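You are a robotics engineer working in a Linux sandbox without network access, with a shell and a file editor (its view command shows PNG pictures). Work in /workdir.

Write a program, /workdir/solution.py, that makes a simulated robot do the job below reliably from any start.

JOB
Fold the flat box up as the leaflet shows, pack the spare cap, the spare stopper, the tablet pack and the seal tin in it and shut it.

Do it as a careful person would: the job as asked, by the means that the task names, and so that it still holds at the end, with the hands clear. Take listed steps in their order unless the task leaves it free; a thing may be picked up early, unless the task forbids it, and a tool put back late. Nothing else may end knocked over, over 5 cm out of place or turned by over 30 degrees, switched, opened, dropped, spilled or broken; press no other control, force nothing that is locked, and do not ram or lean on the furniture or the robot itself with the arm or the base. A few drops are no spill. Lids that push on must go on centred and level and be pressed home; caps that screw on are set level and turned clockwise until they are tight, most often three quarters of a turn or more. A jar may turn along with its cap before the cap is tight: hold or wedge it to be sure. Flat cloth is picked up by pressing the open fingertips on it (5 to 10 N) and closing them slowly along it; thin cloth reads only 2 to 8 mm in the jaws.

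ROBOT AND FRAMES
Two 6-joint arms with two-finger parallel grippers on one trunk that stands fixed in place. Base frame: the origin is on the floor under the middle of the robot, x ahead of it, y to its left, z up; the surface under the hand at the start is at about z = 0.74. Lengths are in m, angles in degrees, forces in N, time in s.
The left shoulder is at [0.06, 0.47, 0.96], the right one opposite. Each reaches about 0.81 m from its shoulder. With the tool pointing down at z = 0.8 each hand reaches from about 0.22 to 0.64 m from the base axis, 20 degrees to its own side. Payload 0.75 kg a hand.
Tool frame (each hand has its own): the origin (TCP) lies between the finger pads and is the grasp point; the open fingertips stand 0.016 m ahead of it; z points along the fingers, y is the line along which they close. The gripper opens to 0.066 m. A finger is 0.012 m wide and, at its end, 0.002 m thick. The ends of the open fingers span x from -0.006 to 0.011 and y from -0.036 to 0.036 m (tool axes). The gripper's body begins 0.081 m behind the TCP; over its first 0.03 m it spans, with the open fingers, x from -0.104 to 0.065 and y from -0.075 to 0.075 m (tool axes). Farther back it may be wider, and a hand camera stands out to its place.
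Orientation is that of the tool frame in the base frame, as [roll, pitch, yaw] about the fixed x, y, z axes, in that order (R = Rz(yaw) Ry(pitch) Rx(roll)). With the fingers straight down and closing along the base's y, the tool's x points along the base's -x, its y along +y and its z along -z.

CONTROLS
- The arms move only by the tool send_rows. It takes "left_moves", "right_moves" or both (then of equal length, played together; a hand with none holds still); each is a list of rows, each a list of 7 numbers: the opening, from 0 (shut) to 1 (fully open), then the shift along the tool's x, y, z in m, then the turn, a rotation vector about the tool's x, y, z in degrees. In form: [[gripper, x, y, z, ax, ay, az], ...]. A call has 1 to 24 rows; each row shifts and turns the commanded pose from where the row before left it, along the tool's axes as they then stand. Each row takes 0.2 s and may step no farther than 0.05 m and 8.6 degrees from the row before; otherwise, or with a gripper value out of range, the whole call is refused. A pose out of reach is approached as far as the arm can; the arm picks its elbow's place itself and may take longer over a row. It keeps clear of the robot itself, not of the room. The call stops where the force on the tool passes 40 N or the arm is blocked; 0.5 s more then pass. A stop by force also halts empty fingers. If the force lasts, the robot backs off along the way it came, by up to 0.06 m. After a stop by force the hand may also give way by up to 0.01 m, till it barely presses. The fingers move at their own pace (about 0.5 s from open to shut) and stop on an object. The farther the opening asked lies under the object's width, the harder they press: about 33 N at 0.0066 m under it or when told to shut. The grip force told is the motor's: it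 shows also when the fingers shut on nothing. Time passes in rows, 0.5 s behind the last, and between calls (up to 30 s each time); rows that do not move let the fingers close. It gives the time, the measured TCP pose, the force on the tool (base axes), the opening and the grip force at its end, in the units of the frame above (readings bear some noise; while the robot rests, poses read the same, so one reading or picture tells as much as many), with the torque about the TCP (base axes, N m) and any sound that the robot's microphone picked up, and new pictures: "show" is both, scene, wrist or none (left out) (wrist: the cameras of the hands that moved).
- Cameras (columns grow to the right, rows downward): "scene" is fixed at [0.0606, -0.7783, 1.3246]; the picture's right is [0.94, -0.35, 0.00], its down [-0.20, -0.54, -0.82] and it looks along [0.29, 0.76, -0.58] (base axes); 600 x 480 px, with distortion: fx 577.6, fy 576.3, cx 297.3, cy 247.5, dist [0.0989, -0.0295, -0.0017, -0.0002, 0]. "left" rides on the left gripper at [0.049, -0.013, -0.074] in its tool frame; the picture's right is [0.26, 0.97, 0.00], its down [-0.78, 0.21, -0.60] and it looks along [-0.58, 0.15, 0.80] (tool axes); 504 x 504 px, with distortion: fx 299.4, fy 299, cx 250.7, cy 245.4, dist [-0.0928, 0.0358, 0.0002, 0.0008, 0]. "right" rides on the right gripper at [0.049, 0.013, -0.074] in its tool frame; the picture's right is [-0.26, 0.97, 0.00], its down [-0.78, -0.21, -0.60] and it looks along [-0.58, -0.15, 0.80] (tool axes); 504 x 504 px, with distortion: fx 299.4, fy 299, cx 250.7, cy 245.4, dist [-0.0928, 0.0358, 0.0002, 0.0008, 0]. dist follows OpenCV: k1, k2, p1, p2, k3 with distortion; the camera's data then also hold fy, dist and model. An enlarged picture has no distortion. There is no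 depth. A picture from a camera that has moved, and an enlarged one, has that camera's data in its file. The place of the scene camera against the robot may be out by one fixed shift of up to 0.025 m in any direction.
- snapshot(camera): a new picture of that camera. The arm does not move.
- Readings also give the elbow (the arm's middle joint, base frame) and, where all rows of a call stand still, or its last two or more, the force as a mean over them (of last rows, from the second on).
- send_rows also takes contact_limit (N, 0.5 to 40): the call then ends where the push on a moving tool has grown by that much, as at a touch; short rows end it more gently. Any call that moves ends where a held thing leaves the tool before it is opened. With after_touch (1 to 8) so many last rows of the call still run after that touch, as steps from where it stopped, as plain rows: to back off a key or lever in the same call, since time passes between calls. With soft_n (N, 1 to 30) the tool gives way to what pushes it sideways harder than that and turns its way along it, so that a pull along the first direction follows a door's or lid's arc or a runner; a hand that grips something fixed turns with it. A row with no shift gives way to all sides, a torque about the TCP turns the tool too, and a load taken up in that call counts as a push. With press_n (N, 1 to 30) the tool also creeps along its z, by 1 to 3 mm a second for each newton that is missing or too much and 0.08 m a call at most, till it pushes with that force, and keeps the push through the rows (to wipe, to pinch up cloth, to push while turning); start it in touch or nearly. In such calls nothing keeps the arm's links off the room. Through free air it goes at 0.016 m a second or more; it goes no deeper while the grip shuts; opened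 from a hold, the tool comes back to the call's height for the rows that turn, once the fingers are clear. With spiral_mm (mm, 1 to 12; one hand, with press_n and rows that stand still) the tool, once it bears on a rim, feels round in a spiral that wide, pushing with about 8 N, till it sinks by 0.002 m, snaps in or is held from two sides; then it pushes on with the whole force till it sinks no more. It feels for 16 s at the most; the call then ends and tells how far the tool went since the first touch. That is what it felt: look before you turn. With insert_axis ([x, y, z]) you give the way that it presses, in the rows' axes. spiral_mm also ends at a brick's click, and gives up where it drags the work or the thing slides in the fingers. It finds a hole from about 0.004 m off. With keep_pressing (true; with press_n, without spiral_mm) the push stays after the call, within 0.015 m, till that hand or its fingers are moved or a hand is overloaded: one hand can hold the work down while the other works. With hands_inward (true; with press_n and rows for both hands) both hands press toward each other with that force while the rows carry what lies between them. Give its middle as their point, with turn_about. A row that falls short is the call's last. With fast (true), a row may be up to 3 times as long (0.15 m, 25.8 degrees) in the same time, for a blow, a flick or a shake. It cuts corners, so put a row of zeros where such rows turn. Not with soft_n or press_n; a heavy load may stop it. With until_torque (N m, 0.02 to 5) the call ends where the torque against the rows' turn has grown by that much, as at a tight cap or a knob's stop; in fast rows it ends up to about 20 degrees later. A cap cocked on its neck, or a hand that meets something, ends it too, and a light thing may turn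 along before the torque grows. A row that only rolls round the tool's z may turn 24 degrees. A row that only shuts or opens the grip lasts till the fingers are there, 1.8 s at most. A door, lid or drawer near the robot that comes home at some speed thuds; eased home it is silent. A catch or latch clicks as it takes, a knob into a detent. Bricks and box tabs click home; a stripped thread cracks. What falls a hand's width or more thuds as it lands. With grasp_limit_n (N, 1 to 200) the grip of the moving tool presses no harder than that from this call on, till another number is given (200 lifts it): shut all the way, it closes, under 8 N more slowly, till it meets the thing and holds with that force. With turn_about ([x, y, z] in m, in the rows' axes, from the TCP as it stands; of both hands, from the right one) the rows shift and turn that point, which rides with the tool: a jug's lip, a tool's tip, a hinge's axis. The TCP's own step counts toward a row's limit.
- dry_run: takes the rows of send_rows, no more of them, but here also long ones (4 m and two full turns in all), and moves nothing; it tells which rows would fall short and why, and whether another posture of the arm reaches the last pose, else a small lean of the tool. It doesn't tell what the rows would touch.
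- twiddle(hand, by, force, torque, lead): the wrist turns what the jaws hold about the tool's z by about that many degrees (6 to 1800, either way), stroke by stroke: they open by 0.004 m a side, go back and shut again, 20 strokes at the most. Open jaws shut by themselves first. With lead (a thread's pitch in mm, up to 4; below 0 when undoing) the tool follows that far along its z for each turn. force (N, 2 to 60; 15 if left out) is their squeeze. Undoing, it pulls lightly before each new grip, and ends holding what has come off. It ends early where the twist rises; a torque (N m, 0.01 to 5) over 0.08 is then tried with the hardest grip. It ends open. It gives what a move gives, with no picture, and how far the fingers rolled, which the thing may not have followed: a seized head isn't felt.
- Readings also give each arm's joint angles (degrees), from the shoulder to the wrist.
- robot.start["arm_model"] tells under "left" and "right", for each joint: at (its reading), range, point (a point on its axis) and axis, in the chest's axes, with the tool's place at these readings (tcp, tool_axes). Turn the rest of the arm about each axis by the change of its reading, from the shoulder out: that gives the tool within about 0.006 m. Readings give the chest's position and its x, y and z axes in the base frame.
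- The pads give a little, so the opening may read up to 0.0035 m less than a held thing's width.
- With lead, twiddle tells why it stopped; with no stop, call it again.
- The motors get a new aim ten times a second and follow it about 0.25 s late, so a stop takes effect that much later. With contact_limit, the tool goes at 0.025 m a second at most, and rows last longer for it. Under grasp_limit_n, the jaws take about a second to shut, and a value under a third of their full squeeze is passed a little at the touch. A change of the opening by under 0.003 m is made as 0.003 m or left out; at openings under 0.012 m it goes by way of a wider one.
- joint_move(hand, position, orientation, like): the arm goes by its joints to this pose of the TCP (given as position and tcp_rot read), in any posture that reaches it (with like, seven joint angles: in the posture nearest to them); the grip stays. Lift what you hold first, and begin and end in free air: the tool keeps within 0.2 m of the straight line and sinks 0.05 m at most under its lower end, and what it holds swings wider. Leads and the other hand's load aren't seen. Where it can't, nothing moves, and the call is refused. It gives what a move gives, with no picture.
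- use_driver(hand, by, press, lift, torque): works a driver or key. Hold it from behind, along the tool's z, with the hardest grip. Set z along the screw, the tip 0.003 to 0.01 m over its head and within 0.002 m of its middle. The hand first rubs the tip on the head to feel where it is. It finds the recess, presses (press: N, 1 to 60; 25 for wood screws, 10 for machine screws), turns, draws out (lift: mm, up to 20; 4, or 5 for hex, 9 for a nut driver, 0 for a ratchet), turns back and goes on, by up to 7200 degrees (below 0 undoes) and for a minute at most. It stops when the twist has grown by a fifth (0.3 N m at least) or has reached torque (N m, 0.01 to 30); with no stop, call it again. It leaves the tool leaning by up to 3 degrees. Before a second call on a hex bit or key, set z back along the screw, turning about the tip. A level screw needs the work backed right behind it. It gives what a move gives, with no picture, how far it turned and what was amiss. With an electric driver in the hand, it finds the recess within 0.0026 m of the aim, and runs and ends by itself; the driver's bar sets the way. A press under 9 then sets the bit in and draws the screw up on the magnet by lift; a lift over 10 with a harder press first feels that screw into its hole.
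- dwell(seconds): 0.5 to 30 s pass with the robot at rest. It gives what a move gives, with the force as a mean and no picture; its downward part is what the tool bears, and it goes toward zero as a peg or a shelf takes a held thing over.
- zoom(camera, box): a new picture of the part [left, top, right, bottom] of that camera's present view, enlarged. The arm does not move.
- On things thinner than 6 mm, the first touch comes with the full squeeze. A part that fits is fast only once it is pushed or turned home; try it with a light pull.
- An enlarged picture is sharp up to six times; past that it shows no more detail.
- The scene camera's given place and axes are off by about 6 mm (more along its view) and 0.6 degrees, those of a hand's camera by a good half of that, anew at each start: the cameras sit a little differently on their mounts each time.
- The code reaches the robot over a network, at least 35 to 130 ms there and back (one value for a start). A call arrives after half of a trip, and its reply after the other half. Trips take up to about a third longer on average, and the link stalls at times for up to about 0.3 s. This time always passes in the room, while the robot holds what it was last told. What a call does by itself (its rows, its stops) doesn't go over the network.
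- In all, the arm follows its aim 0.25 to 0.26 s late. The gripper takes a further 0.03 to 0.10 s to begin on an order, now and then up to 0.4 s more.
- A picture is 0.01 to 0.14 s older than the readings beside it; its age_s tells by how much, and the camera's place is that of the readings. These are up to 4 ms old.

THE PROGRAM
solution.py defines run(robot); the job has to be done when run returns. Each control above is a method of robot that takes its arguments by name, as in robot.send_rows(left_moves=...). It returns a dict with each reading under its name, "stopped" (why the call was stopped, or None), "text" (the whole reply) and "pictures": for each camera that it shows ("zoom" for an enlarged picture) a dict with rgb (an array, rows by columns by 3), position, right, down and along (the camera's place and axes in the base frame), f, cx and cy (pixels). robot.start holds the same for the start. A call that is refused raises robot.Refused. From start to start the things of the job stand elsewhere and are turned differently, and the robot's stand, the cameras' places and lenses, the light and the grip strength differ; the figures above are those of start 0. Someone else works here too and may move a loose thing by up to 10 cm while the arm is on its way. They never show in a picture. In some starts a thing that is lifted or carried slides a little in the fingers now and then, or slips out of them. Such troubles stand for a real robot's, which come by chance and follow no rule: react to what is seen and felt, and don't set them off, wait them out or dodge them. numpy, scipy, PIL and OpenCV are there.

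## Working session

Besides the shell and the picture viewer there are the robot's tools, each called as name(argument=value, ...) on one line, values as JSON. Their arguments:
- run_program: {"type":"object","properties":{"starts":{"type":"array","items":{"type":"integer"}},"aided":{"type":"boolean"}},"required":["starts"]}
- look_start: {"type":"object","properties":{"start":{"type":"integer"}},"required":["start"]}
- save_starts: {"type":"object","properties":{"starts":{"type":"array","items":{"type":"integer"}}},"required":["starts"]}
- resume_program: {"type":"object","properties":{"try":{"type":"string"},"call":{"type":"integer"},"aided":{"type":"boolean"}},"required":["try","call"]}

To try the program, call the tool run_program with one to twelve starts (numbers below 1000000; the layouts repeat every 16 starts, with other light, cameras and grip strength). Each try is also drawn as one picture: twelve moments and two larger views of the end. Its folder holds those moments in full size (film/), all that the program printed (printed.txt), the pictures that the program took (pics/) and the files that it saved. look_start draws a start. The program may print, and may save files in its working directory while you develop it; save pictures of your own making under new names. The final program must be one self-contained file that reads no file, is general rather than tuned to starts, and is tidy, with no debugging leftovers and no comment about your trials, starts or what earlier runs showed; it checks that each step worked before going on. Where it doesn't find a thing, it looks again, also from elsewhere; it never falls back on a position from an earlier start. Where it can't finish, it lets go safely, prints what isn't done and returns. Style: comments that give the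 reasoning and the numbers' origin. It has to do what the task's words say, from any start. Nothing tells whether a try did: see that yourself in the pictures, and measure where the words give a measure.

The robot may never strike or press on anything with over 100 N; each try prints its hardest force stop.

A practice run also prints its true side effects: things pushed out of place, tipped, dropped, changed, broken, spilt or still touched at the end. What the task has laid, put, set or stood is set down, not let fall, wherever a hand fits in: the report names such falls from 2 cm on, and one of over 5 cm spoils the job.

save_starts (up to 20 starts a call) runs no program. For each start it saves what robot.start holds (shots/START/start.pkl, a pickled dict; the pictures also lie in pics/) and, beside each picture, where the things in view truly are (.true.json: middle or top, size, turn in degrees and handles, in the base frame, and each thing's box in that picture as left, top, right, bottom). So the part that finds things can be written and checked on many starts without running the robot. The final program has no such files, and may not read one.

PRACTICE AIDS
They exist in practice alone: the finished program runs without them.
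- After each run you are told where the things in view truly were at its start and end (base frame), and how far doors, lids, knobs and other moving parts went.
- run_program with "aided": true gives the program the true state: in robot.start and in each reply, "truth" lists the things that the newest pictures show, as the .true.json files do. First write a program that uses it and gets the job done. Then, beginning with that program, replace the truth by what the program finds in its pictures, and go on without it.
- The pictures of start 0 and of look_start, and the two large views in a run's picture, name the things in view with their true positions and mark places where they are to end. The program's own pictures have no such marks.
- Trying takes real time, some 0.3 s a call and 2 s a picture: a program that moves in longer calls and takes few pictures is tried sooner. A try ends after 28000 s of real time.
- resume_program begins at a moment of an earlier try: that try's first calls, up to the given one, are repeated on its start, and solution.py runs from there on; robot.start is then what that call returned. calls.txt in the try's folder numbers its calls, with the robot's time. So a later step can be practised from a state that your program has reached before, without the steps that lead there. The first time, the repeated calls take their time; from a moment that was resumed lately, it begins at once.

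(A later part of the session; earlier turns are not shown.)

```bash
cd /workdir; cat src/e_work.py src/g_job.py
```

```text
# --------------------------------------------------------------------------------------------------
# Looking round, moving the things and sliding the box
# --------------------------------------------------------------------------------------------------
HOME = Box((400, 40), 0)        # both hands reach all of the box here
GRIP_HEIGHT = 7.0               # of the fingertips over a thing's foot


class Worker(Mover):
    def __init__(self, robot):
        super().__init__(robot)
        self.items, self.table = items(), None

    def photograph(self, **poses):
        for hand, pose in poses.items():
            self.hover(hand, pose)
        # Three rows at rest let the soft joints settle, as a picture may be older than the readings.
        self.play({h: [(self.arms[h].aim, self.arms[h].goal)] for h in poses}, rest=2, show="wrist")
        return [Picture(self.arms[h], self.reading["pictures"][h]) for h in poses]

    def free_view(self, hand, target, offset, heading):
        """This viewpoint, or the nearest one toward the hand's shoulder that is within reach and clear."""
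        arm = self.arms[hand]
        for shift in range(0, 260, 20):
            nearer = shift * unit((arm.shoulder + vec(150, 0, 0) - target) * LEVEL)
            pose = self.viewpoint(hand, target + 0.5 * nearer, offset + 0.5 * nearer, heading)
            if arm.reaches(pose, 2) and self.room(arm, arm.solve(pose), SPAN) > 20:
                return pose
        raise Trouble(f"the {hand} hand finds no place to look from")

    def from_above(self, hand, place, height, turn=0):
        away = unit((place - self.arms[hand].shoulder) * LEVEL)
        return self.photograph(**{hand: self.free_view(hand, place, height * (UP - 0.15 * away), rot_z(rad(turn)) @ away)})

    def survey(self):
        """Finds the blank, calibrates both arms on it, and maps the table and the things."""
        pictures = [Picture(self.arms[h], self.robot.start["pictures"][h]) for h in HANDS]
        self.stand_by("right")
        for hand, arm in self.arms.items():
            for x, y, turn in ((330, 0, 10), (400, 20, 95)):
                view = self.free_view(hand, vec(x, y * arm.side - 30, TABLE), vec(-10, 140 * arm.side, 430), bearing(-turn * arm.side))
                pictures += self.photograph(**{hand: view})
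            self.stand_by(hand)
        calibration = Calibration(self.arms, pictures)
        for picture in pictures[:1:-1]:
            calibration.add(picture)
        for hand, arm in self.arms.items():
            self.box = calibration.blank
            views = sorted(self.calibration_views(arm)[:9], key=lambda view: arm.solve(view)[5])
            for view in views:
                pictures += self.photograph(**{hand: view})
                calibration.add(pictures[-1])
            if sum(sighting[0] is arm for sighting in calibration.sightings) < 6:
                raise Trouble(f"the {hand} camera does not see the flat box well enough")
            for x in (330, 470):
                pictures += self.from_above(hand, vec(x, 370 * arm.side, TABLE), 400, 25 * arm.side * (x < 400))
            self.stand_by(hand)
        for picture in pictures:
            picture.eye, picture.axes = picture.arm.camera(picture.q)
        self.box, self.table = calibration.blank, Table(pictures, calibration.blank)
        self.far_limit = self.table.far_limit
        for item in self.items:
            item.update(pictures[2:]) or self.hunt(item)
        self.note(calibration)

    def calibration_views(self, arm):
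        """Views of the blank's ends that differ in every joint; irrational steps spread them evenly."""
        views = []
        for i in range(80):
            target = self.box.at(*[(70, 100), (-60, -200), (-60, 90), (80, -190), (40, -90)][i % 5])
            away = unit((target - arm.shoulder) * LEVEL)
            offset = unit(UP - 0.35 * away + 0.6 * np.sqrt(i * 0.755 % 1) * bearing(137.5 * i)) * (260 + 90 * (i * 0.57 % 1))
            view = self.viewpoint(arm.name, target, offset, rot_z(rad(220 * (i * 0.618 % 1) - 110)) @ away)
            if arm.reaches(view, 4) and self.clearance(arm, arm.solve(view), SPAN) > 35:
                views.append(view)
        return views

    def hunt(self, item):
        """Looks all over the table for a thing that is not where it was."""
        places = [vec(x, y, TABLE) for x in (330, 520) for y in (-430, -230, -30, 230, 430)]
        for place in sorted(places, key=lambda p: 0 if item.place is None else norm(p - item.place)):
            hand = HANDS[int(place[1] < 0)]
            self.stand_by(other(hand))
            if item.update(self.from_above(hand, place, 360)):
                return
        raise Trouble(f"the {item.name} is not to be seen")

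    def look(self, u=0, v=-40, doubts=(), hands=HANDS):
        """Measures the box from either side of its point (u, v); `doubts` are the creases that were worked on."""
        views = {}
        for hand in sorted(hands, key=lambda h: -self.arms[h].side * self.arms[h].goal.p[1]):
            side = self.arms[hand].side
            target = self.box.at(0.5 * u, v)
            views[hand] = self.free_view(hand, target, vec(-30 - 0.5 * u, 190 * side, 290), bearing(-80 * side))
        self.box = self.locate(self.photograph(**views), doubts)

    def locate(self, pictures, doubts):
        return locate(pictures, self.box, doubts)

    def margin(self, hand, pose):
        """How much a working pose has to spare, in mm: to the joints' limits, the room and the table's front edge."""
        arm = self.arms[hand]
        q = arm.solve(pose)
        joints = deg(np.minimum(q - Q_LOW, Q_HIGH - q)) * vec(5, 5, 1.5, 3, 3, 3)
        edge = min(pose.tcp[0], pose.p[0]) - self.table.front - 4 if pose.p[2] < TABLE + 10 else np.inf
        return min(joints.min(), 2 * (deg(abs(q[4])) - 6), self.room(arm, q, pose.g) + 8, edge)

    def choose_grasp(self, hand, item, target, closing=None):
        """The hand's axes at the thing and at the target: it leans alike at both, so that the thing stays level."""
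        arm, choices = self.arms[hand], []
        others = [i for i in self.items if i is not item]

        def best(place, turns, lean, g):
            rated = []
            for turn in turns:
                pose = Pose(place + GRIP_HEIGHT * UP, rot_z(rad(turn)) @ DOWN @ rot_y(rad(lean)), g)
                q = arm.solve(pose)
                p, r = arm.balls(q, g)
                gaps = [np.hypot(np.maximum(norm((p - i.place) * LEVEL, axis=1) - i.radius, 0), np.maximum(p[:, 2] - TABLE - i.height, 0))
                        for i in others] + [self.box.distance(p) + 5]
                spare = min(self.margin(hand, pose), self.margin(hand, pose.but(80 * UP)), (np.min(gaps, axis=0) - r)[p[:, 2] > TABLE + 15].min() + 15)
                rated.append((min(spare, 25) - 0.02 * deg(abs(q[5])), pose.R))
            return max(rated, key=lambda r: r[0])

        for lean in (0, 10, -10, 20, -20, 30, -30, 40, -40):
            here = best(item.place, range(0, 360, 15) if item.round else (item.yaw, item.yaw + 180), lean, SPAN)
            there = best(target, range(0, 360, 15) if closing is None else (closing + 90, closing - 90), lean, item.width)
            choices.append((here[0] + there[0] + 2 * min(here[0], there[0]) - 0.3 * abs(lean), here[1], there[1]))
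        return max(choices, key=lambda c: c[0])[1:]

    def pick(self, item, target, closing=None):
        """Takes hold of a thing; returns the hand and the pose that sets it down at the target.

        Someone may move the thing while the arm is on its way, so the hand looks once more from just over it.
        """
        for _ in range(5):
            hand = HANDS[int(item.place[1] < 0)]
            self.stand_by(other(hand))
            if not item.update(self.from_above(hand, item.place, 270), 150):
                self.hunt(item)
                continue
            R, R_there = self.choose_grasp(hand, item, target, closing)
            seen = item.place
            item.update(self.photograph(**{hand: Pose(seen + 55 * UP, R, SPAN)}), 150)
            if norm(item.place - seen) > 8:
                continue
            self.move(hand, Pose(seen + GRIP_HEIGHT * UP, R, SPAN), 10, rest=1)
            width = self.grip(hand, 0, 10)
            self.note((item.name, "gripped", round(width, 1), (item.place - seen)[:2]))
            # The pads give by up to 3.5 mm.
            if -5 < width - item.width < 3:
                return hand, Pose(target + GRIP_HEIGHT * UP, R_there, 0)
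            self.grip(hand, SPAN)
            self.lift_clear(hand)
        raise Trouble(f"the {item.name} could not be gripped")

    def set_down(self, hand, item, pose, g):
        self.move(hand, pose.but(4 * UP), 12)
        self.move(hand, pose.but(push=-2 * UP), 4, rest=1)
        held = self.arms[hand].width > item.width - 8
        self.grip(hand, g)
        self.move(hand, [pose.but(up * UP, g=g) for up in (10, 75)], 15)
        if not held:
            raise Trouble(f"the {item.name} slipped out")
        item.place = pose.p * LEVEL + TABLE * UP

    def in_the_way(self, item):
        """The blank is slid about, and the hands lean out low, over this stretch of the table."""
        return -400 < item.place[1] < 420 or self.box.distance(item.place[None])[0] < item.radius + 50

    def park(self, item):
        side = np.sign(item.place[1])
        free = cv2.erode(self.table.free, disc(item.radius + 22), borderValue=0) > 0
        places = GRID[free & (GRID[..., 1] * side > 432) & (np.abs(GRID[..., 0] - 430) < 125)]
        if not len(places):
            raise Trouble(f"there is no room to put the {item.name} aside")
        crowding = sum(np.maximum(i.radius + item.radius + 55 - norm(places - i.place, axis=1), 0) for i in self.items if i is not item)
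        target = places[(norm(places - item.place, axis=1) + np.abs(places[:, 1]) + 20 * crowding).argmin()]
        hand, there = self.pick(item, target)
        here = self.arms[hand].goal
        # It goes just high enough to pass over the other things.
        self.move(hand, here.but(36 * UP), 15)
        self.play({hand: self.swing(hand, there.but(36 * UP))})
        self.set_down(hand, item, there, SPAN)

    def swing(self, hand, pose):
        """A straight line to the pose, with the hand turning about the vertical the way that its wrist can."""
        arm, start = self.arms[hand], self.arms[hand].goal
        q = arm.solve(pose)
        turn = logm(pose.R @ start.R.T)[2]
        turn += 2 * np.pi * round(((q[0] - q[5]) - (arm.aim[0] - arm.aim[5]) - turn) / (2 * np.pi))
        return self.straight(arm, [start.toward(pose, t).but(R=rot_z(t * turn) @ start.R) for t in np.linspace(0, 1, 5)[1:]], 25)

    def holder(self, box, hand, u, v, lean=38, g=30):
        """The pose in which a hand pins the flat card, leaning to its own side to leave room for the other."""
        own = box.way(0, self.arms[hand].side)
        z = -(UP + np.tan(rad(lean)) * own)
        return Pose(box.at(u, v, CARD + 5 * np.sin(rad(lean))), tool(z, np.cross(z, -own)), g)

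    def pin(self, hand, pose, force=24):
        self.hover(hand, pose.but(80 * UP))
        self.move(hand, pose.but(15 * UP), free=True)
        self.move(hand, [pose, pose.but(push=-force * UP, lead=False)], 6)

    def rating(self, box, keys):
        """The least margin of a step's key poses with the box lying so."""
        corners = np.vstack(solids(box))
        spare = min((self.far_limit(corners[:, 1]) + 0.5 * (corners[:, 2] - TABLE) - corners[:, 0]).min() + 4,
                    box.centre[0] - 45 - self.table.front, 25)
        for hand, pose in keys(box):
            if spare < -30:
                break
            spare = min(spare, self.margin(hand, pose))
        return spare

    def arrange(self, keys):
        """Slides the box to where the poses that `keys` gives for it are all within reach, unless they are already."""
        for _ in range(4):
            now = self.rating(self.box, keys)
            if now > 12 and abs(self.box.yaw) < 16:
                return
            cost = lambda box: 0.03 * norm(box.centre - HOME.centre) + 0.2 * abs(box.yaw) - self.rating(box, keys)
            place = lambda d: Box(HOME.centre[:2] + d[:2], np.clip(d[2], -14, 14), self.box.angles)
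            goal = place(search(lambda d: -cost(place(d)), np.diag([50, 50, 7]) ** 2, 5, 48))
            self.note(("arrange", round(now), round(self.rating(goal, keys)), goal.centre[:2].round(), round(goal.yaw)))
            if now > self.rating(goal, keys) - 5 and abs(self.box.yaw) < 16:
                return
            self.drag(goal)
            self.look()

    def drag(self, goal):
        """Both hands press on the card, far apart, and slide it: the fingers hold on card better than card on the table."""
        way = [Box(self.box.centre + t * (goal.centre - self.box.centre), self.box.yaw + t * (goal.yaw - self.box.yaw), goal.angles)
               for t in np.linspace(0, 1, 5)]
        flat = self.box.angles["side", NEAR] + self.box.angles["side", FAR] < 20
        places = {"left": (-8, 15, 50, 100) if flat else (-8, 15), "right": (-185, -150, -220)}
        tracks = {}
        for hand in HANDS:
            options = []
            for u, v, lean in product((0, 30, -30, 60) if flat else (0, 30, -30), places[hand], (20, 35)):
                R = self.holder(HOME, hand, u, v, lean).R
                track = [self.holder(box, hand, u, v, lean).but(R=R) for box in way]
                spare = min(self.margin(hand, pose) for pose in (track[0], track[-1], track[0].but(80 * UP)))
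                options.append((min(spare, 20) - 0.01 * len(options), track))
            tracks[hand] = max(options, key=lambda o: o[0])[1]
        for hand, track in tracks.items():
            self.hover(hand, track[0].but(80 * UP))
        self.go(free=True, **{h: track[0].but(20 * UP) for h, track in tracks.items()})
        self.go(8, **{h: [track[0], track[0].but(push=-12 * UP, lead=False)] for h, track in tracks.items()})
        # The card's friction on the table, 0.35 times the press, is fed forward, or the soft arms would lag by 2 cm.
        pull = {h: 4 * unit(track[-1].p - track[0].p) * min(1, norm(track[-1].p - track[0].p) / 10) for h, track in tracks.items()}
        self.go(8, rest=2, **{h: [p.but(push=pull[h] - 12 * UP, lead=False) for p in track[1:]] for h, track in tracks.items()})
        self.go(8, **{h: track[-1].but(push=-8 * UP, lead=False) for h, track in tracks.items()})
        self.box = goal
        self.lift_clear(*HANDS)


# --------------------------------------------------------------------------------------------------
# The job
# --------------------------------------------------------------------------------------------------
class Job(Folder):
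    def until(self, done, act, check, tries):
        """Acts and checks till the step is done; a stop or a slip only costs a try."""
        for _ in range(tries):
            if done():
                return
            try:
                self.begin()
                act()
            except Trouble as trouble:
                self.note(("trouble", str(trouble)[:150]))
                self.let_go()
            check()
        if not done():
            raise Trouble("it did not work in several tries")

    def begin(self):
        pass

    def let_go(self):
        """Takes all pushes off, opens the fingers a little and backs both hands up."""
        for hand, arm in self.arms.items():
            arm.settle()
            g = min(arm.width + 12, SPAN)
            try:
                self.move(hand, arm.goal.but(g=g), 50, rest=2)
                self.lift_clear(hand, height=120)
            except Trouble:
                continue

    def clear_table(self):
        for item in sorted(self.items, key=lambda i: (i.place[1] < 0, -abs(i.place[1]))):
            self.until(lambda: not self.in_the_way(item), lambda: self.park(item), lambda: self.check_on(item), 4)
        self.look()

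    def check_on(self, item):
        hand = HANDS[int(item.place[1] < 0)]
        item.update(self.from_above(hand, item.place, 300), 200) or self.hunt(item)

    def sides(self):
        # The far one comes first: upright it takes less room, so the box can then lie farther from the robot.
        for s in (FAR, NEAR):
            self.raise_panel("left", ("side", s), 30, 77, 12, (0, -30))

    def ears(self):
        for name, s in product(("front ear", "back ear"), (NEAR, FAR)):
            ear = (name, s)
            self.until(lambda: self.box.angles[ear] > 68, lambda: self.fold_ear(ear),
                       lambda: self.look(70 * s, 80 if name == "front ear" else -80, [ear]), 3)

    def latched(self):
        front, top, inner = (self.box.angles[k] for k in FRONT)
        return front > 82 and top + inner > 165

    def front(self):
        self.until(self.latched, self.fold_front, lambda: self.look(0, 90, FRONT), 7)

    def wings(self):
        for s in (FAR, NEAR):
            self.raise_panel("right", ("wing", s), -198, 98, 9, (-10 * s, -140, 28), lean=8 * (s == FAR))

    def flap(self):
        self.raise_panel("right", "flap", 0, 63, 12, (0, -168), lean_out=20, lean_side=0, roll=-1, g=36)

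    def back(self):
        self.until(lambda: self.box.angles["back"] > 35, self.raise_back, lambda: self.look(0, -120, ["back", "lid"]), 5)

    STEPS = ("survey", "clear_table", "sides", "ears", "front", "wings", "flap", "back")
```

```bash
cd /workdir; cat src/f_fold.py
```

```text
# --------------------------------------------------------------------------------------------------
# Folding.  A crease yields at about 14 degrees; bent farther and held for some seconds, it springs
# back to 0.58 of the angle.  So each panel is bent well past the angle that it is to keep.
# --------------------------------------------------------------------------------------------------
KEPT = 0.58
HOLD = 4.0


class Crease:
    """Axes at one place of a crease: `out` along the unbent panel, `up` off it, `side` along it toward the hand's side."""

    def __init__(self, box, hand, panel, along):
        parent, out, distance = CREASES[panel]
        self.origin = box.at(*(vec(*out) * distance + along * np.abs(out[::-1])), CARD / 2, parent)
        self.out, self.up = box.way(*out, 0, parent), box.way(0, 0, 1, parent)
        self.axis = np.cross(self.out, self.up)
        self.side = self.axis * np.sign(self.axis @ box.way(0.01, 1)) * (1 if hand == "left" else -1)
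        # The inner wall's tabs are not counted.
        self.width = (OUTLINES[panel] @ out).max() - distance - 3.1 * (panel == "inner")

    def at(self, out, up):
        return self.origin + out * self.out + up * self.up

    def turn(self, angle):
        return expm(rad(angle) * self.axis)

    def hand(self, lean_out, lean_side, roll):
        """Fingers that close across the crease; returns the axes and which finger (sign of y) is the outer one."""
        z = -(self.up + np.tan(rad(lean_side)) * self.side)
        R = self.turn(-lean_out) @ tool(z, np.cross(z, -roll * self.side))
        return R, np.sign(R[:, 1] @ self.out)


class Pinch:
    """Starts a fold in card that lies flat, where no finger gets under it.

    One fingertip presses on the card inside the crease, the other stands on the table against the panel's edge.
    Closing them while the hand rolls up lifts the edge by friction.
    """

    def __init__(self, box, hand, panel, along, lean=0):
        self.crease = c = Crease(box, hand, panel, along)
        self.R, self.outer = c.hand(0, lean, -1)
        # The outer fingertip lands 4.5 mm off the edge.
        self.foot = c.at(c.width + 4.5 - SPAN, 5 * np.sin(rad(lean)) + CARD / 2)

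    def pose(self, tilt, g=SPAN, share=0.0, up=0.0, press=26, apart=SPAN, shove=0):
        """The hand tilted about the inner fingertip; `share` of the press goes to the outer one."""
        R = self.crease.turn(tilt) @ self.R
        return Pose(self.foot + up * UP + R[:, 1] * self.outer * apart * share, R, g,
                    (0, self.outer * apart * (share - 0.5), TIP), -press * UP - shove * self.crease.out, press == 0)


class Push:
    """Bends a panel whose edge stands off the table, with the pad of the outer one of the open fingers."""

    def __init__(self, box, hand, panel, along, lean_out=8, lean_side=20, roll=1, g=SPAN):
        self.crease, self.g, self.first = Crease(box, hand, panel, along), g, max(box.angles[panel], 0)
        self.R, self.outer = self.crease.hand(lean_out, lean_side, roll)
        self.rest = 5 * np.sin(rad(lean_side))

    def tip(self, out, up, push=(0, 0, 0)):
        return Pose(self.crease.at(out, up + self.rest), self.R, self.g, (0, self.outer * self.g / 2, TIP), push)

    def pose(self, angle):
        """The fingertip hangs a little below the edge; the crease takes about 5 N there, and at first the finger
        also has to press inward, so that the edge does not slide off it."""
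        c, a = self.crease, rad(angle)
        push = c.turn(angle) @ (5 * c.up - np.interp(angle, (30, 65), (6, 0)) * c.out)
        under = np.interp(angle, (30, 90), (np.clip(c.width * np.sin(rad(self.first)) - 4, 6, 12), 11))
        if angle < 90:
            return self.tip(c.width * np.cos(a) + 1, max(c.width * np.sin(a) - under, -3), push)
        return self.tip((c.width - under) * np.cos(a) + 1.5 * np.sin(a), (c.width - under) * np.sin(a) - 1.5 * np.cos(a), push)


class Folder(Worker):
    def against(self, hand, poses, pace, share=0.7, **options):
        """Moves one hand while the other, which pins the box, leans against its push."""
        held = self.arms[other(hand)].goal
        self.go(pace, **{hand: poses, other(hand): [held.but(push=held.push * UP - share * p.push * LEVEL) for p in poses]}, **options)

    def pinch_up(self, hand, pinch, peak=30):
        arm, c, pose = self.arms[hand], pinch.crease, pinch.pose

        def heights():
            return np.array([arm.point((0, s * pinch.outer * arm.width / 2, TIP))[2] for s in (-1, 1)])

        self.hover(hand, pose(2, up=80, press=0))
        self.move(hand, pose(2, up=12, press=0), 20, free=True)
        # Both tips have to bear, which they do only within a degree of tilt; so each is first touched down alone.
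        self.move(hand, [pose(2, press=0), pose(2)], 5)
        floor = heights()
        self.move(hand, pose(-7, share=1, up=4.5, press=22), 3)
        floor[1] = heights()[1]
        level = deg((floor[1] - floor[0]) / SPAN)
        for _ in range(4):
            self.move(hand, pose(level, share=0.2), 2)
            off = heights() - floor
            if off[0] < 0.25 and off[1] < 0.6:
                break
            level -= deg((off[1] - off[0] - 0.2) / SPAN)
        self.move(hand, pose(level, 53, 0.1, apart=61), 50, grasp_limit_n=14)
        self.note(("squeezed", round(level, 1), _, floor - TABLE, self.reading[hand + "_finger_force"]))
        inside = arm.width - c.width
        pinch.foot = pinch.foot + c.out * ((arm.point((0, -pinch.outer * arm.width / 2, TIP)) - pinch.foot) @ c.out)

        def bent(angle, under, **more):
            reach = vec(inside + c.width * np.cos(rad(angle)), c.width * np.sin(rad(angle)))
            return pose(level + deg(np.arctan2(reach[1], reach[0])), min(norm(reach) - under, SPAN), apart=norm(reach), **more)

        # The edge holds by friction up to about a degree for each newton of squeeze; the inner tip would slide
        # under so hard a squeeze, were the hand not shoved against it.
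        self.move(hand, [bent(3, 10, shove=3.5), bent(7, 10, shove=7)], 50)
        self.move(hand, [bent(a, 13, shove=7) for a in np.arange(8, peak + 1, 1.75)], 50, rest=5, grasp_limit_n=21)
        self.note(("peak", self.reading[hand + "_finger_force"]))
        self.move(hand, [bent(peak - 8, 8, press=22), bent(peak - 20, 0, press=14), bent(peak - 24, -7, press=8)], 4)
        clear = bent(peak - 24, -9, press=0)
        self.move(hand, [clear.but(4 * UP), clear.but(70 * UP + 5 * c.out)], 15)

    def push_over(self, hand, push, top):
        first, c = push.first, push.crease
        start = push.pose(first)
        self.hover(hand, start.slack(8 * c.out + 80 * UP))
        self.move(hand, start.slack(8 * c.out + 4 * UP), 15, free=True)
        self.against(hand, [start.slack(), start.but(push=-7 * c.out if first < 30 else start.push)], 5)
        self.note("edge")
        self.against(hand, [push.pose(a) for a in np.linspace(first, top, int((top - first) / 12) + 2)], 4.5)
        self.wait(HOLD)
        self.note("held")
        self.against(hand, [push.pose(a).slack() for a in np.linspace(top, KEPT * top - 14, 5)], 8)
        self.lift_clear(hand)

    def raise_panel(self, hand, panel, along, goal, spare, pin, lean=0, **how):
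        """Brings a panel from flat to `goal` degrees, or up to `spare` less."""
        top = goal / KEPT
        u, v = self.box.local(Crease(self.box, hand, panel, along).origin)[:2]

        def keys(box):
            pinch, push = Pinch(box, hand, panel, along, lean), Push(box, hand, panel, along, **how)
            starting = [pinch.pose(0, share=1), pinch.pose(0, up=80), pinch.pose(18, apart=55)] if box.angles[panel] < 5 else []
            return [(hand, p) for p in starting + [push.pose(push.first).but(8 * push.crease.out), push.pose(top)]] + [
                (other(hand), self.holder(box, other(hand), *pin))]

        def act():
            self.arrange(keys)
            if self.box.angles[panel] < 5:
                self.pinch_up(hand, Pinch(self.box, hand, panel, along, lean))
                self.box = self.box.bent({panel: 11})
            else:
                self.pin(other(hand), self.holder(self.box, other(hand), *pin))
                self.push_over(hand, Push(self.box, hand, panel, along, **how), top)
                self.lift_clear(other(hand))
                self.box = self.box.bent({panel: goal})

        self.until(lambda: self.box.angles[panel] > goal - spare, act, lambda: self.look(u, v, [panel]), 7)

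    def peg(self, box, ear, angle, off=9.5, push=0):
        """The shut fingers behind an ear at this angle, 36 mm from its crease and near its upper edge."""
        hand = HANDS[ear[0] == "back ear"]
        side, c = self.arms[hand].side, Crease(box, hand, ear, ear[1] * 127)
        z = -(UP + np.tan(rad(15 if side > 0 else 20)) * unit(box.way(-0.3, side)))
        T = c.turn(angle)
        return Pose(c.origin + T @ (36 * c.out - off * c.up), tool(z, np.cross(z, box.way(0, side))), 0, (0, 0, TIP - 12), push * T @ c.up)

    def base_pin(self, box, hand):
        return self.holder(box, hand, 0, 5, 32, 12) if hand == "left" else self.holder(box, hand, 0, -30)

    def tray_keys(self, box):
        keys = [(h, self.base_pin(box, h)) for h in HANDS]
        for hand, name in zip(HANDS, ("front ear", "back ear")):
            keys += [(hand, self.peg(box, (name, s), a, 20).but(up * UP)) for s in (NEAR, FAR) for a, up in ((0, 55), (0, 0), (145, 0))]
        return keys + self.front_keys(box)

    def fold_ear(self, ear, top=146):
        """The shut fingers sweep round the ear's crease like a peg."""
        hand = HANDS[ear[0] == "back ear"]
        self.arrange(self.tray_keys)
        first, peg = self.box.angles[ear], lambda *a, **k: self.peg(self.box, ear, *a, **k)
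        self.pin(other(hand), self.base_pin(self.box, other(hand)), 18)
        self.hover(hand, peg(first, 20).but(55 * UP))
        self.move(hand, peg(first, 20), 15, free=True)
        self.move(hand, [peg(a, push=1.5) for a in np.linspace(first, top, 11)], 7)
        self.wait(HOLD)
        self.note("held")
        self.move(hand, [peg(a) for a in np.linspace(top, KEPT * top - 15, 5)], 10)
        self.lift_clear(*HANDS)
        self.box = self.box.bent({ear: KEPT * top})

    def on_inner(self, box, angles, g, lean, force=0, radius=33, off=1.5, finger=-1):
        """A left fingertip on the inner wall's outer face, for these angles of front wall, wall top and inner wall."""
        box = box.bent(zip(FRONT, angles))
        R = tool(-box.way(0, np.tan(rad(lean)), 1), box.way(0, 1))
        return Pose(box.at(38, 124 + radius, CARD / 2 - off, "inner"), R, g, (0, finger * g / 2 - 1, TIP), box.way(0, 0, force, "inner"))

    def clamp(self, box, g, up, press=0):
        """The right hand's inner fingertip on the base at the foot of the near side, the other finger outside it."""
        c = Crease(box, "right", ("side", NEAR), -12)
        R, outer = c.hand(-3, 20, 1)
        return Pose(c.at(-4.5, up + 3.2), R, g, (0, -outer * g / 2, TIP), -press * UP, press == 0)

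    def on_top(self, box):
        """The shut right hand on the wall top, leaning away from the left one."""
        z = -box.way(-0.62, -0.3, 1)
        pose = Pose(box.at(-60, 69, 49), tool(z, np.cross(z, box.way(0, 1))), 0)
        return min((pose, pose.but(R=flipped(pose.R))), key=lambda p: abs(self.arms["right"].solve(p)[5]))

    def front_keys(self, box):
        pinch = Pinch(box.bent(dict.fromkeys(FRONT, 0)), "left", "inner", 0)
        left = [pinch.pose(0), pinch.pose(18), self.on_inner(box, (0, 0, 0), 36, 48, radius=50, finger=1),
                self.on_inner(box, (89, 75, 20), 36, 30, finger=1), self.on_inner(box, (90, 92, 60), 30, 0)]
        return [("left", p) for p in left] + [("right", self.clamp(box, 44, 0)), ("right", self.on_top(box))]

    def clamp_side(self):
        """Pins the box and holds the near side upright, so that its ear stops the front wall at 90 degrees."""
        tip, inward = lambda *a: self.clamp(self.box, *a), self.box.way(1, 0)
        self.hover("right", tip(44, 90).but(8 * inward))
        self.move("right", [tip(44, 45).but(8 * inward), tip(44, 8).but(2 * inward)], 15, free=True)
        self.move("right", [tip(44, 0), tip(44, 0, 20)], 6)
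        self.move("right", [tip(g, 0, 20) for g in (36, 28, 20, 12, 4, 0)], 8, grasp_limit_n=20)
        self.note("clamped")

    def roll_front(self):
        """The outer finger slides under the inner wall, raises the front wall and bends the wall top over."""
        outer = lambda angles, lean, force=0, **more: self.on_inner(self.box, angles, 36, lean, force, finger=1, **more)
        start = outer((0, 0, 0), 48, radius=51)
        self.hover("left", start.but(80 * UP))
        self.move("left", start.but(12 * UP), free=True)
        self.move("left", [start.but(UP), outer((0, 0, 0), 48, radius=34).but(UP)], 5)
        self.note("under")
        # The angles are those in which the three creases yield under a push on the inner wall.
        self.against("left", [outer(*step) for step in (
            ((3, 14, 8), 48, 2), ((12, 20, 12), 48, 3), ((25, 22, 13), 45, 3), ((40, 22, 13), 40, 3), ((55, 22, 13), 35, 3),
            ((70, 22, 13), 30, 3), ((88, 24, 14), 30, 4), ((89, 40, 17), 30, 6), ((89, 55, 18), 30, 6), ((89, 75, 20), 30, 6))], 6, 0.5)
        self.wait(2)
        self.note("rolled")
        self.against("left", [outer(angles, 30) for angles in ((85, 60, 15), (65, 48, 10), (45, 38, 6))], 10)
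        self.move("left", self.arms["left"].goal.but(self.box.way(0, 15, 30)))
        self.box = self.box.bent(zip(FRONT, (52, 43, 10)))

    def tuck_front(self):
        """The fingers straddle the front wall and draw the inner wall down against it; the right hand presses the
        wall top, so that the tabs drop into their slots when the fingers open."""
        first, inner = [self.box.angles[k] for k in FRONT], lambda *a, **k: self.on_inner(self.box, *a, **k)
        self.hover("left", inner(first, 36, 25, off=15).but(40 * UP))
        self.move("left", inner(first, 36, 25, off=10), 15, free=True)
        self.against("left", [inner(*step) for step in (
            (first, 36, 25, 0), (np.maximum(first, (70, 55, 13)), 40, 20, 3), (np.maximum(first, (88, 65, 17)), 45, 15, 5),
            (np.maximum(first, (89, 75, 20)), 45, 10, 6), (np.maximum(first, (89, 92, 28)), 44, 6, 7))], 5, 0.5, grasp_limit_n=12)
        self.note("hooked")
        for angles, g in (((89, 92, 45), 37), ((90, 92, 60), 30)):
            self.against("left", [inner(angles, g, 0).but(push=self.box.way(0, 4, -8), lead=False)], 4, 0.6)
            self.note(angles)
        pinch = Pose(self.box.at(38, 70.5, 17), self.arms["left"].goal.R, 0, push=-4 * UP, lead=False)
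        self.against("left", [pinch.but(g=22), pinch], 50, grasp_limit_n=20)
        self.note("pinched")
        held = self.arms["right"].goal.slack(g=44)
        self.move("right", held, 10)
        self.move("right", held.but(self.box.way(10, 0, 60)), 15)
        self.box = self.box.bent(zip(FRONT, (89, 85, 95)))
        press = self.on_top(self.box)
        self.hover("right", press.but(self.box.way(-60, -60, 60)))
        self.move("right", press.but(20 * UP), 20, free=True)
        self.move("right", [press, press.but(push=-24 * UP, lead=False)], 6)
        self.note("pressed")
        self.move("left", pinch.slack(g=30), 50, rest=2)
        self.note("opened")
        self.move("right", press.but(30 * UP), 10)
        self.lift_clear(*HANDS)

    def fold_front(self):
        self.arrange(self.front_keys)
        front, top, inner = (self.box.angles[k] for k in FRONT)
        if front < 25 and self.box.at(0, 165, 0, "inner")[2] < TABLE + 4:
            self.pinch_up("left", Pinch(self.box, "left", "inner", 0))
            self.box = self.box.bent({"top": 10, "inner": 6})
            return
        self.clamp_side()
        if front + top < 60:
            self.roll_front()
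            self.look(0, 100, FRONT, ["left"])
        self.tuck_front()

    def on_flap_edge(self, box, back, g, up=0):
        box = box.bent({"back": 0.8 * back, "lid": 0.25 * back})
        R = tool(box.way(0, 1, -0.15, "flap"), box.way(0, 0, 1, "flap"))
        return Pose(box.at(0, -277 - up, CARD / 2, "flap"), R, g)

    def lift_lid(self, top=40):
        """The right hand takes the flap and lifts the lid till it stays off the table."""
        grip = lambda *a: self.on_flap_edge(self.box, *a)
        self.hover("right", grip(0, 30, 70))
        self.move("right", grip(0, 30), 15, free=True)
        self.grip("right", 0, 15)
        self.move("right", [grip(a, 0) for a in np.linspace(0, top, 7)], 10)
        self.wait(3)
        self.note("lifted")
        self.move("right", [grip(a, 0) for a in np.linspace(top, 0.4 * top, 4)], 10)
        self.move("right", [grip(0.4 * top, 30), grip(0.4 * top, 30, 45)], 15)
        self.box = self.box.bent({"back": 11, "lid": 1})

    def under_lid(self, box, back, lid, under=14, off=0):
        """The pad of the right hand's rear finger on the lid's outer face, at its end."""
        box = box.bent({"back": back, "lid": lid})
        R = tool(-box.way(0, -np.tan(rad(40)), 1), box.way(0, 1))
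        way = R[:, 2] if R[:, 2] @ box.way(0, 0, -1, "lid") > 0 else box.way(0, 1, 0, "lid")
        return Pose(box.at(0, -255, -off, "lid") + under * way, R, SPAN, (0, -SPAN / 2, TIP))

    def raise_back(self):
        self.pin("left", self.holder(self.box, "left", 0, -5, 28), 14)
        if self.box.at(0, -255, 0, "lid")[2] < TABLE + 20:
            self.lift_lid()
        else:
            back, lid = self.box.angles["back"], self.box.angles["lid"]
            start = self.under_lid(self.box, back, lid, 10, 8)
            self.hover("right", start.but(self.box.way(0, -45, 70)))
            self.move("right", [start.but(self.box.way(0, -20, 10)), start], 15, free=True)
            self.move("right", [self.under_lid(self.box, a, 12) for a in np.linspace(back, 92, 13)], 12)
            self.wait(HOLD)
            self.note("held")
            self.move("right", [self.under_lid(self.box, a, 4) for a in np.linspace(90, 45, 7)], 20)
            self.move("right", self.arms["right"].goal.but(self.box.way(0, -50, 30)))
            self.box = self.box.bent({"back": 44, "lid": 2})
        self.lift_clear("left")
```

```bash
cd /workdir; for f in dev/mk.sh dev/dbg2.py dev/dev3.py dev/fake2.py dev/data.py dev/t_map.py dev/t_cal.py dev/l.sh dev/x_a.py dev/x_cal.py; do echo "### $f"; cat $f; done; ls runs | tail -5
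```

```text
### dev/mk.sh
#!/bin/bash
# mk.sh exp.py [markfile]: program + development layer + experiment -> solution.py
cd /workdir
cat src/*.py dev/dbg2.py dev/dev3.py > solution.py
[ -n "$2" ] && echo "STATE='$(base64 -w0 $2)'" >> solution.py
cat dev/$1 >> solution.py
python3 -c "import ast;ast.parse(open('solution.py').read())"
### dev/dbg2.py

# ---- development only
import pickle
_LOG = []
def log(*a):
    if not _LOG: _LOG.append(open('log.txt', 'w'))
    print(*a, file=_LOG[0], flush=True)
np.set_printoptions(precision=1, suppress=True, linewidth=170)
def truth(r): return {t['name'].replace('flat box ', ''): t for t in r.get('truth', [])}
def angles(r):
    T = truth(r)
    return ' '.join(f"{''.join(w[0] for w in n.split())}={t['now']:.0f}" for n, t in sorted(T.items()) if 'now' in t and abs(t['now']) >= .5) + (f"  box {T['flat box']['centre']} {T['flat box']['yaw']} tilt {T['flat box']['tilt']}" if 'flat box' in T else '')
MAXSTOPS = 99
class Quit(BaseException): pass
class Spy:
    def __init__(s, robot): s._r = robot; s.start = robot.start; s.Refused = robot.Refused; s.n = 0; s.rec = []; s.keep('start', {}, robot.start)
    def keep(s, name, kw, r):
        d = {k: v for k, v in r.items() if k not in ('pictures', 'text')}; d['call'] = name; d['n'] = s.n; d['kw'] = kw
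        d['pics'] = {c: {k: v for k, v in p.items() if k != 'rgb'} for c, p in r.get('pictures', {}).items()}; s.rec.append(d)
    def __getattr__(s, name):
        def f(**kw):
            r = getattr(s._r, name)(**kw); s.n += 1; s.keep(name, kw, r)
            if r.get('stopped'):
                log('   STOP', s.n, r['stopped'][:110]); s.stops = s.__dict__.get('stops', 0) + 1
                if s.stops > MAXSTOPS: raise Quit()
            for k in r:
                if 'sound' in k or 'heard' in k: log('   SOUND', s.n, k, r[k])
            return r
        return f
    def save(s): pickle.dump(s.rec, open('rec.pkl', 'wb'))
TN={'front wall':'front','wall top':'top','inner wall':'inner','back wall':'back','lid':'lid','lid flap':'flap'}
for _s,_n in((FAR,'left'),(NEAR,'right')):
    TN.update({_n+' side':('side',_s),_n+' front ear':('front ear',_s),_n+' back ear':('back ear',_s),_n+' lid wing':('wing',_s)})
def true_box(r,old=None):
    T=truth(r); b=T.get('flat box')
    ang=dict(old.angles) if old else {}
    ang.update({TN[n]:t['now'] for n,t in T.items() if n in TN})
    return Box(vec(*b['centre'])*1000,b['yaw']%360-180,ang) if b else old.bent(ang)
STATE=None
def run(robot):
    robot=Spy(robot)
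    try: main(robot)
    except Quit: pass
    except Exception:
        import traceback; log(traceback.format_exc()[-900:])
    finally: robot.save()
### dev/dev3.py
import sys,base64,time
FAKE=False; AID=True
def short(k): return k if isinstance(k,str) else k[0].replace(' ear','E')+'NxF'[k[1]+1]
class Dev(Job):
    off=None; shown={}; looks=[]
    def tbox(s):
        "true box in the calibrated frame"
        s.tb=b=true_box(s.robot.rec[-1],getattr(s,'tb',None))
        if s.off is None: return b
        return Box(s.off[0]+rot_z(rad(s.off[2]))@(b.centre-s.off[1]),b.yaw+s.off[2],b.angles)
    def take(s,r):
        super().take(r)
        if 'truth' in r: s.tbox()
    def note(s,t):
        if isinstance(t,Calibration):
            if 'truth' in s.robot.start: T=true_box(s.robot.start); s.off=(s.box.centre,T.centre,s.box.yaw-T.yaw)
            E=t.misfit(t.state,t.sightings)
            return log(s.robot.n,'cal',len(E),'chi',max(norm(x[4]@e) for x,e in zip(t.sightings,E)).round(1),'blank',s.box.centre[:2],round(s.box.yaw,1),'front',s.table.front,'back',s.far_limit([-300,-150,0,150,300]),[(i.name[-3:],i.place[:2].round().tolist()) for i in s.items])
        if FAKE: return log('   ',t) if t[0] in('arrange','trouble') else 0
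        if 'truth' not in s.robot.start: return log(s.robot.n,t)
        b=s.tbox(); a=b.angles; new={k:v for k,v in a.items() if abs(v-s.shown.get(k,0))>=1.5}; s.shown={**s.shown,**new}
        f=lambda v:','.join(f'{x:.0f}' for x in v); W=s.box.frame()[0].T; d=s.box.local(b.centre)
        log(s.robot.n,t,'|',' '.join(f"{short(k)}={v:.0f}" for k,v in new.items()),f'| d {f(d[:2])} {b.yaw-s.box.yaw:.0f}',*(['tilt',t] if (t:=truth(s.robot.rec[-1]).get('flat box',{}).get('tilt')) else []),'|',
            ' '.join(f"{h[0]} {f(s.box.local(k.point()))} e {f(W@(k.point()-k.goal.p))} F {f(W@k.force)} w{k.width:.0f}" for h,k in s.arms.items() if k.point()[2]<TABLE+150))
    def locate(s,pictures,doubts):
        if FAKE: return s.box
        guess=s.box; T=s.tbox() if 'truth' in s.robot.start else None
        box=locate(pictures,T if AID else guess,doubts)
        pk=lambda b:b and (b.centre,b.yaw,b.angles)
        s.looks.append(dict(n=s.robot.n,call=len(s.robot.rec)-1,guess=pk(guess),true=pk(T),box=pk(box),doubts=list(doubts),errors={h:a.errors for h,a in s.arms.items()})); pickle.dump(s.looks,open('looks.pkl','wb'))
        log(s.robot.n,'LOOK',box.centre[:2],round(box.yaw,1),' '.join(f'{short(k)}={box.angles[k]:.0f}'+(f'({T.angles[k]:.0f})' if T and abs(T.angles[k]-box.angles[k])>2 else '') for k in HINGES if k in doubts or T and abs(T.angles[k]-box.angles[k])>3),
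            *(['POSE OFF',(box.centre-T.centre)[:2],round(box.yaw-T.yaw,1)] if T and (norm(box.centre-T.centre)>3 or abs(box.yaw-T.yaw)>1.5) else []))
        return box
    def mark(s,name):
        if FAKE: return
        st=dict(arms={h:{**vars(a),'goal':vars(a.goal)} for h,a in s.arms.items()},box=(s.box.centre,s.box.yaw,s.box.angles),off=s.off,
                table={**vars(s.table),'free':np.packbits(s.table.free)},items=[(i.place,i.yaw) for i in s.items],tb=(s.tb.centre,s.tb.yaw,s.tb.angles) if hasattr(s,'tb') else None)
        pickle.dump((s.robot.n,st),open(f'mark_{name}.pkl','wb')); log('MARK',name,s.robot.n)
    def restore(s,blob):
        s.robot.n,st=pickle.loads(blob)
        for h,a in st['arms'].items(): vars(s.arms[h]).update(a); s.arms[h].goal=Pose(**a['goal'])
        s.box=Box(*st['box']); s.off=st['off']; s.table=Table.__new__(Table); vars(s.table).update(st['table']); s.table.free=np.unpackbits(s.table.free).reshape(GRID.shape[:2]); s.far_limit=s.table.far_limit
        if st['tb']: s.tb=Box(*st['tb'])
        for i,(p,y) in zip(s.items,st['items']): i.place,i.yaw=p,y
    def steps(s,first='survey',last=None):
        if STATE: s.restore(base64.b64decode(STATE))
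        L=list(s.STEPS)
        for name in L[L.index(first):L.index(last or L[-1])+1]:
            log('==',name); getattr(s,name)(); s.mark(name)
### dev/fake2.py
import sys,pickle,os
os.chdir('/tmp'); sys.path.insert(0,'/workdir')
import solution as S, json, glob
def start(i):
    s=pickle.load(open(f'/workdir/shots/{i}/start.pkl','rb')); T={}
    for f in glob.glob(f'/workdir/shots/{i}/pics/*.true.json'):
        d=json.load(open(f))
        for t in (d if isinstance(d,list) else d.get('things',d)): T[t['name']]=t
    s['truth']=list(T.values()); return s
def play(s,paths,rest=0,**kw):
    for h,p in paths.items(): s.arms[h].aim=s.arms[h].q=p[-1][0]; s.arms[h].goal=p[-1][1]
S.Mover.play=play
S.log=lambda *a:print(*a) if not isinstance(a[0],int) else 0
for i in map(int,sys.argv[1:]):
    class R: start=start(i); Refused=Exception
    print('start',i); S.run(R())
### dev/data.py
import sys,pickle,glob,cv2,numpy as np,os
sys.path.insert(0,'/workdir')
import solution as S
from solution import *
def load(run):
    """records of a run, with rgb loaded lazily"""
    d=glob.glob(f'/workdir/runs/{run}')[0]; rec=pickle.load(open(d+'/rec.pkl','rb')); files={}
    for f in sorted(glob.glob(d+'/pics/*.png')): files.setdefault(f.split('_')[-1][:-4],[]).append(f)
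    for r in rec:
        r['pictures']=r['pics']
        for c,p in r['pics'].items(): p['file']=files[c].pop(0) if files.get(c) else None
    return rec
def shot(r,c): p=r['pics'][c]; return {**p,'rgb':cv2.imread(p['file'])[...,::-1]}
def overlay(pic,rgb,box,scale=1):
    im=cv2.resize(np.ascontiguousarray(rgb[...,::-1]),None,fx=scale,fy=scale,interpolation=cv2.INTER_CUBIC); P,A,_,B=box.contours(pic.eye)
    for u,b in zip((pic.pixels(P)+.5)*scale-.5,B):
        if abs(u).max()<3000: cv2.circle(im,(int(u[0]*16),int(u[1]*16)),12,(0,255,0) if b else (0,0,255),-1,cv2.LINE_AA,4)
    return im
def sheet(ims,cols,h,out='/tmp/m.png'):
    ims=[cv2.resize(im,(int(im.shape[1]*h/im.shape[0]),h),interpolation=cv2.INTER_AREA) for im in ims]
    rows=[np.hstack(ims[i:i+cols]) for i in range(0,len(ims),cols)]; W=max(r.shape[1] for r in rows)
    cv2.imwrite(out,np.vstack([np.pad(r,((0,0),(0,W-r.shape[1]),(0,0))) for r in rows]))
### dev/t_map.py
from data import *
ims=[]
for st in (0,1,3,7,9,10,11,13):
    rec=load(f'049_start{st}'); _,err,c,yaw=pickle.load(open(f'cal_{st}.pkl','rb')); box=Box(c,yaw); T=true_box(rec[0]); arms={h:Arm(h,rec[0]) for h in HANDS}; pics=[]; things={}
    for r in rec:
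        things.update(truth(r))
        for h in HANDS:
            if h in r['pics']: arms[h].errors=err[h]; arms[h].read(r); pics.append(Picture(arms[h],shot(r,h)))
    t=Table(pics,box); im=np.dstack([t.free*120]*3); im[((t.back-CORNER[0])/CELL).astype(int).clip(0,239),np.arange(440)]=(0,0,255); im[int((t.front-CORNER[0])/CELL)]=(0,255,0); ims.append(im[::-1,::-1]); s=''
    for it in items():
        P=box.centre+rot_z(rad(box.yaw-T.yaw))@(vec(*things[it.name]['centre'])*1000-T.centre); F=[f for p in pics for f in it.find(p)]
        s+=f' | {it.name[-3:]} n{len(F)}'
        if F:
            b=min(F,key=lambda f:f[0]); s+=f' fit {b[0]:.2f} err {(b[1]-P)[:2]} worst {max(norm((f[1]-P)[:2]) for f in F):.0f}'+('' if it.round else f" yaw {(b[2]-things[it.name]['yaw']+90)%180-90}")
    print(st,t.front,s)
sheet(ims,4,240)
### dev/t_cal.py
from data import *
import time
for st in sys.argv[1:]:
    rec=load(f'049_start{st}'); arms={h:Arm(h,rec[0]) for h in HANDS}; pics=[]; t0=time.time()
    for r in rec:
        for h in HANDS:
            if h in r['pics']: arms[h].read(r); pics.append(Picture(arms[h],shot(r,h))); pics[-1].rgb=shot(r,h)['rgb']
    by={h:[p for p in pics if p.arm.name==h] for h in HANDS}
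    first=by['left'][:4]+by['right'][:4]
    c=Calibration(arms,first); T=true_box(rec[0]); print(st,'first',c.first.centre-T.centre,c.first.yaw-T.yaw)
    order=[by[h][i] for i in (3,1,0) for h in HANDS]+by['left'][4:]+by['right'][4:]
    print(''.join('+' if c.add(p) else '-' for p in order),'blank',c.blank.centre-T.centre,round(c.blank.yaw-T.yaw,2),'time',round(time.time()-t0))
    E=np.array(c.misfit(c.state,c.sightings)); W=np.array([np.linalg.norm(s[4]@e) for s,e in zip(c.sightings,E)]); print('   chi',W.round(1))
    for h in HANDS: e=arms[h].errors; print('  ',h,deg(e[:6]),e[6:9],deg(e[9:11]),e[11:14],deg(e[14:]))
    pickle.dump((c.state,{h:a.errors for h,a in arms.items()},c.blank.centre,c.blank.yaw),open(f'cal_{st}.pkl','wb'))
    for p in order: p.eye,p.axes=p.arm.camera(p.q)
    sheet([overlay(p,p.rgb,c.blank)[:260] for p in order],5,190)
### dev/l.sh
#!/bin/bash
# l.sh [l|r]: last logs, optionally only one hand
d=$(ls -d /workdir/runs/* | tail -1); p=${d%_start*}
for r in ${p}_*; do echo "== $r"; case "$1" in r) sed 's/| l [-0-9][^r]*r /| r /' $r/log.txt;; l) sed 's/ r [-0-9,]* e .*$//' $r/log.txt;; *) cat $r/log.txt;; esac | sed 's/np.float64//g'; done
### dev/x_a.py
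def main(robot): Dev(robot).steps('survey','clear_table')
### dev/x_cal.py
def main(robot):
    m=Mover(robot); box=true_box(robot.start)
    m.stand_by('right')
    for h in HANDS:
        arm=m.arms[h]; s=arm.side
        V=[m.viewpoint(h,vec(400,20*s-30,TABLE),vec(-40,130*s,430),bearing(-10*s),0),
           m.viewpoint(h,vec(440,330*s,TABLE),vec(-50,0,420),bearing(0),0),
           m.viewpoint(h,vec(400,20*s-30,TABLE),vec(-40,130*s,430),bearing(-100*s),66)]
        spots=[(60,90),(-70,-190),(-70,70),(70,-180),(0,-50)]
        C=[]
        for i in range(60):
            t=box.at(*spots[i%5]); back=unit((arm.shoulder-t)*LEVEL)
            off=unit(UP+0.3*back+0.55*np.sqrt((i*.755)%1)*bearing(137.5*i))*(240+90*((i*.57)%1))
            p=m.viewpoint(h,t,off,rot_z(rad(240*((i*.618)%1)-120))@-back,0)
            q=arm.solve(p)
            if within(q,4) and m.clearance(arm,q,0)>30: C.append((q[5],p))
        log(h,len(C))
        V+=[p for _,p in sorted(C[:12],key=lambda c:c[0])]
        for p in V:
            try: m.hover(h,p,rest=3,show='wrist'); log(robot.n,deg(arm.q),deg(arm.q-arm.aim))
            except Trouble as e: log(e)
        m.stand_by(h)
049_start11
049_start13
049_start3
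049_start7
049_start9
```

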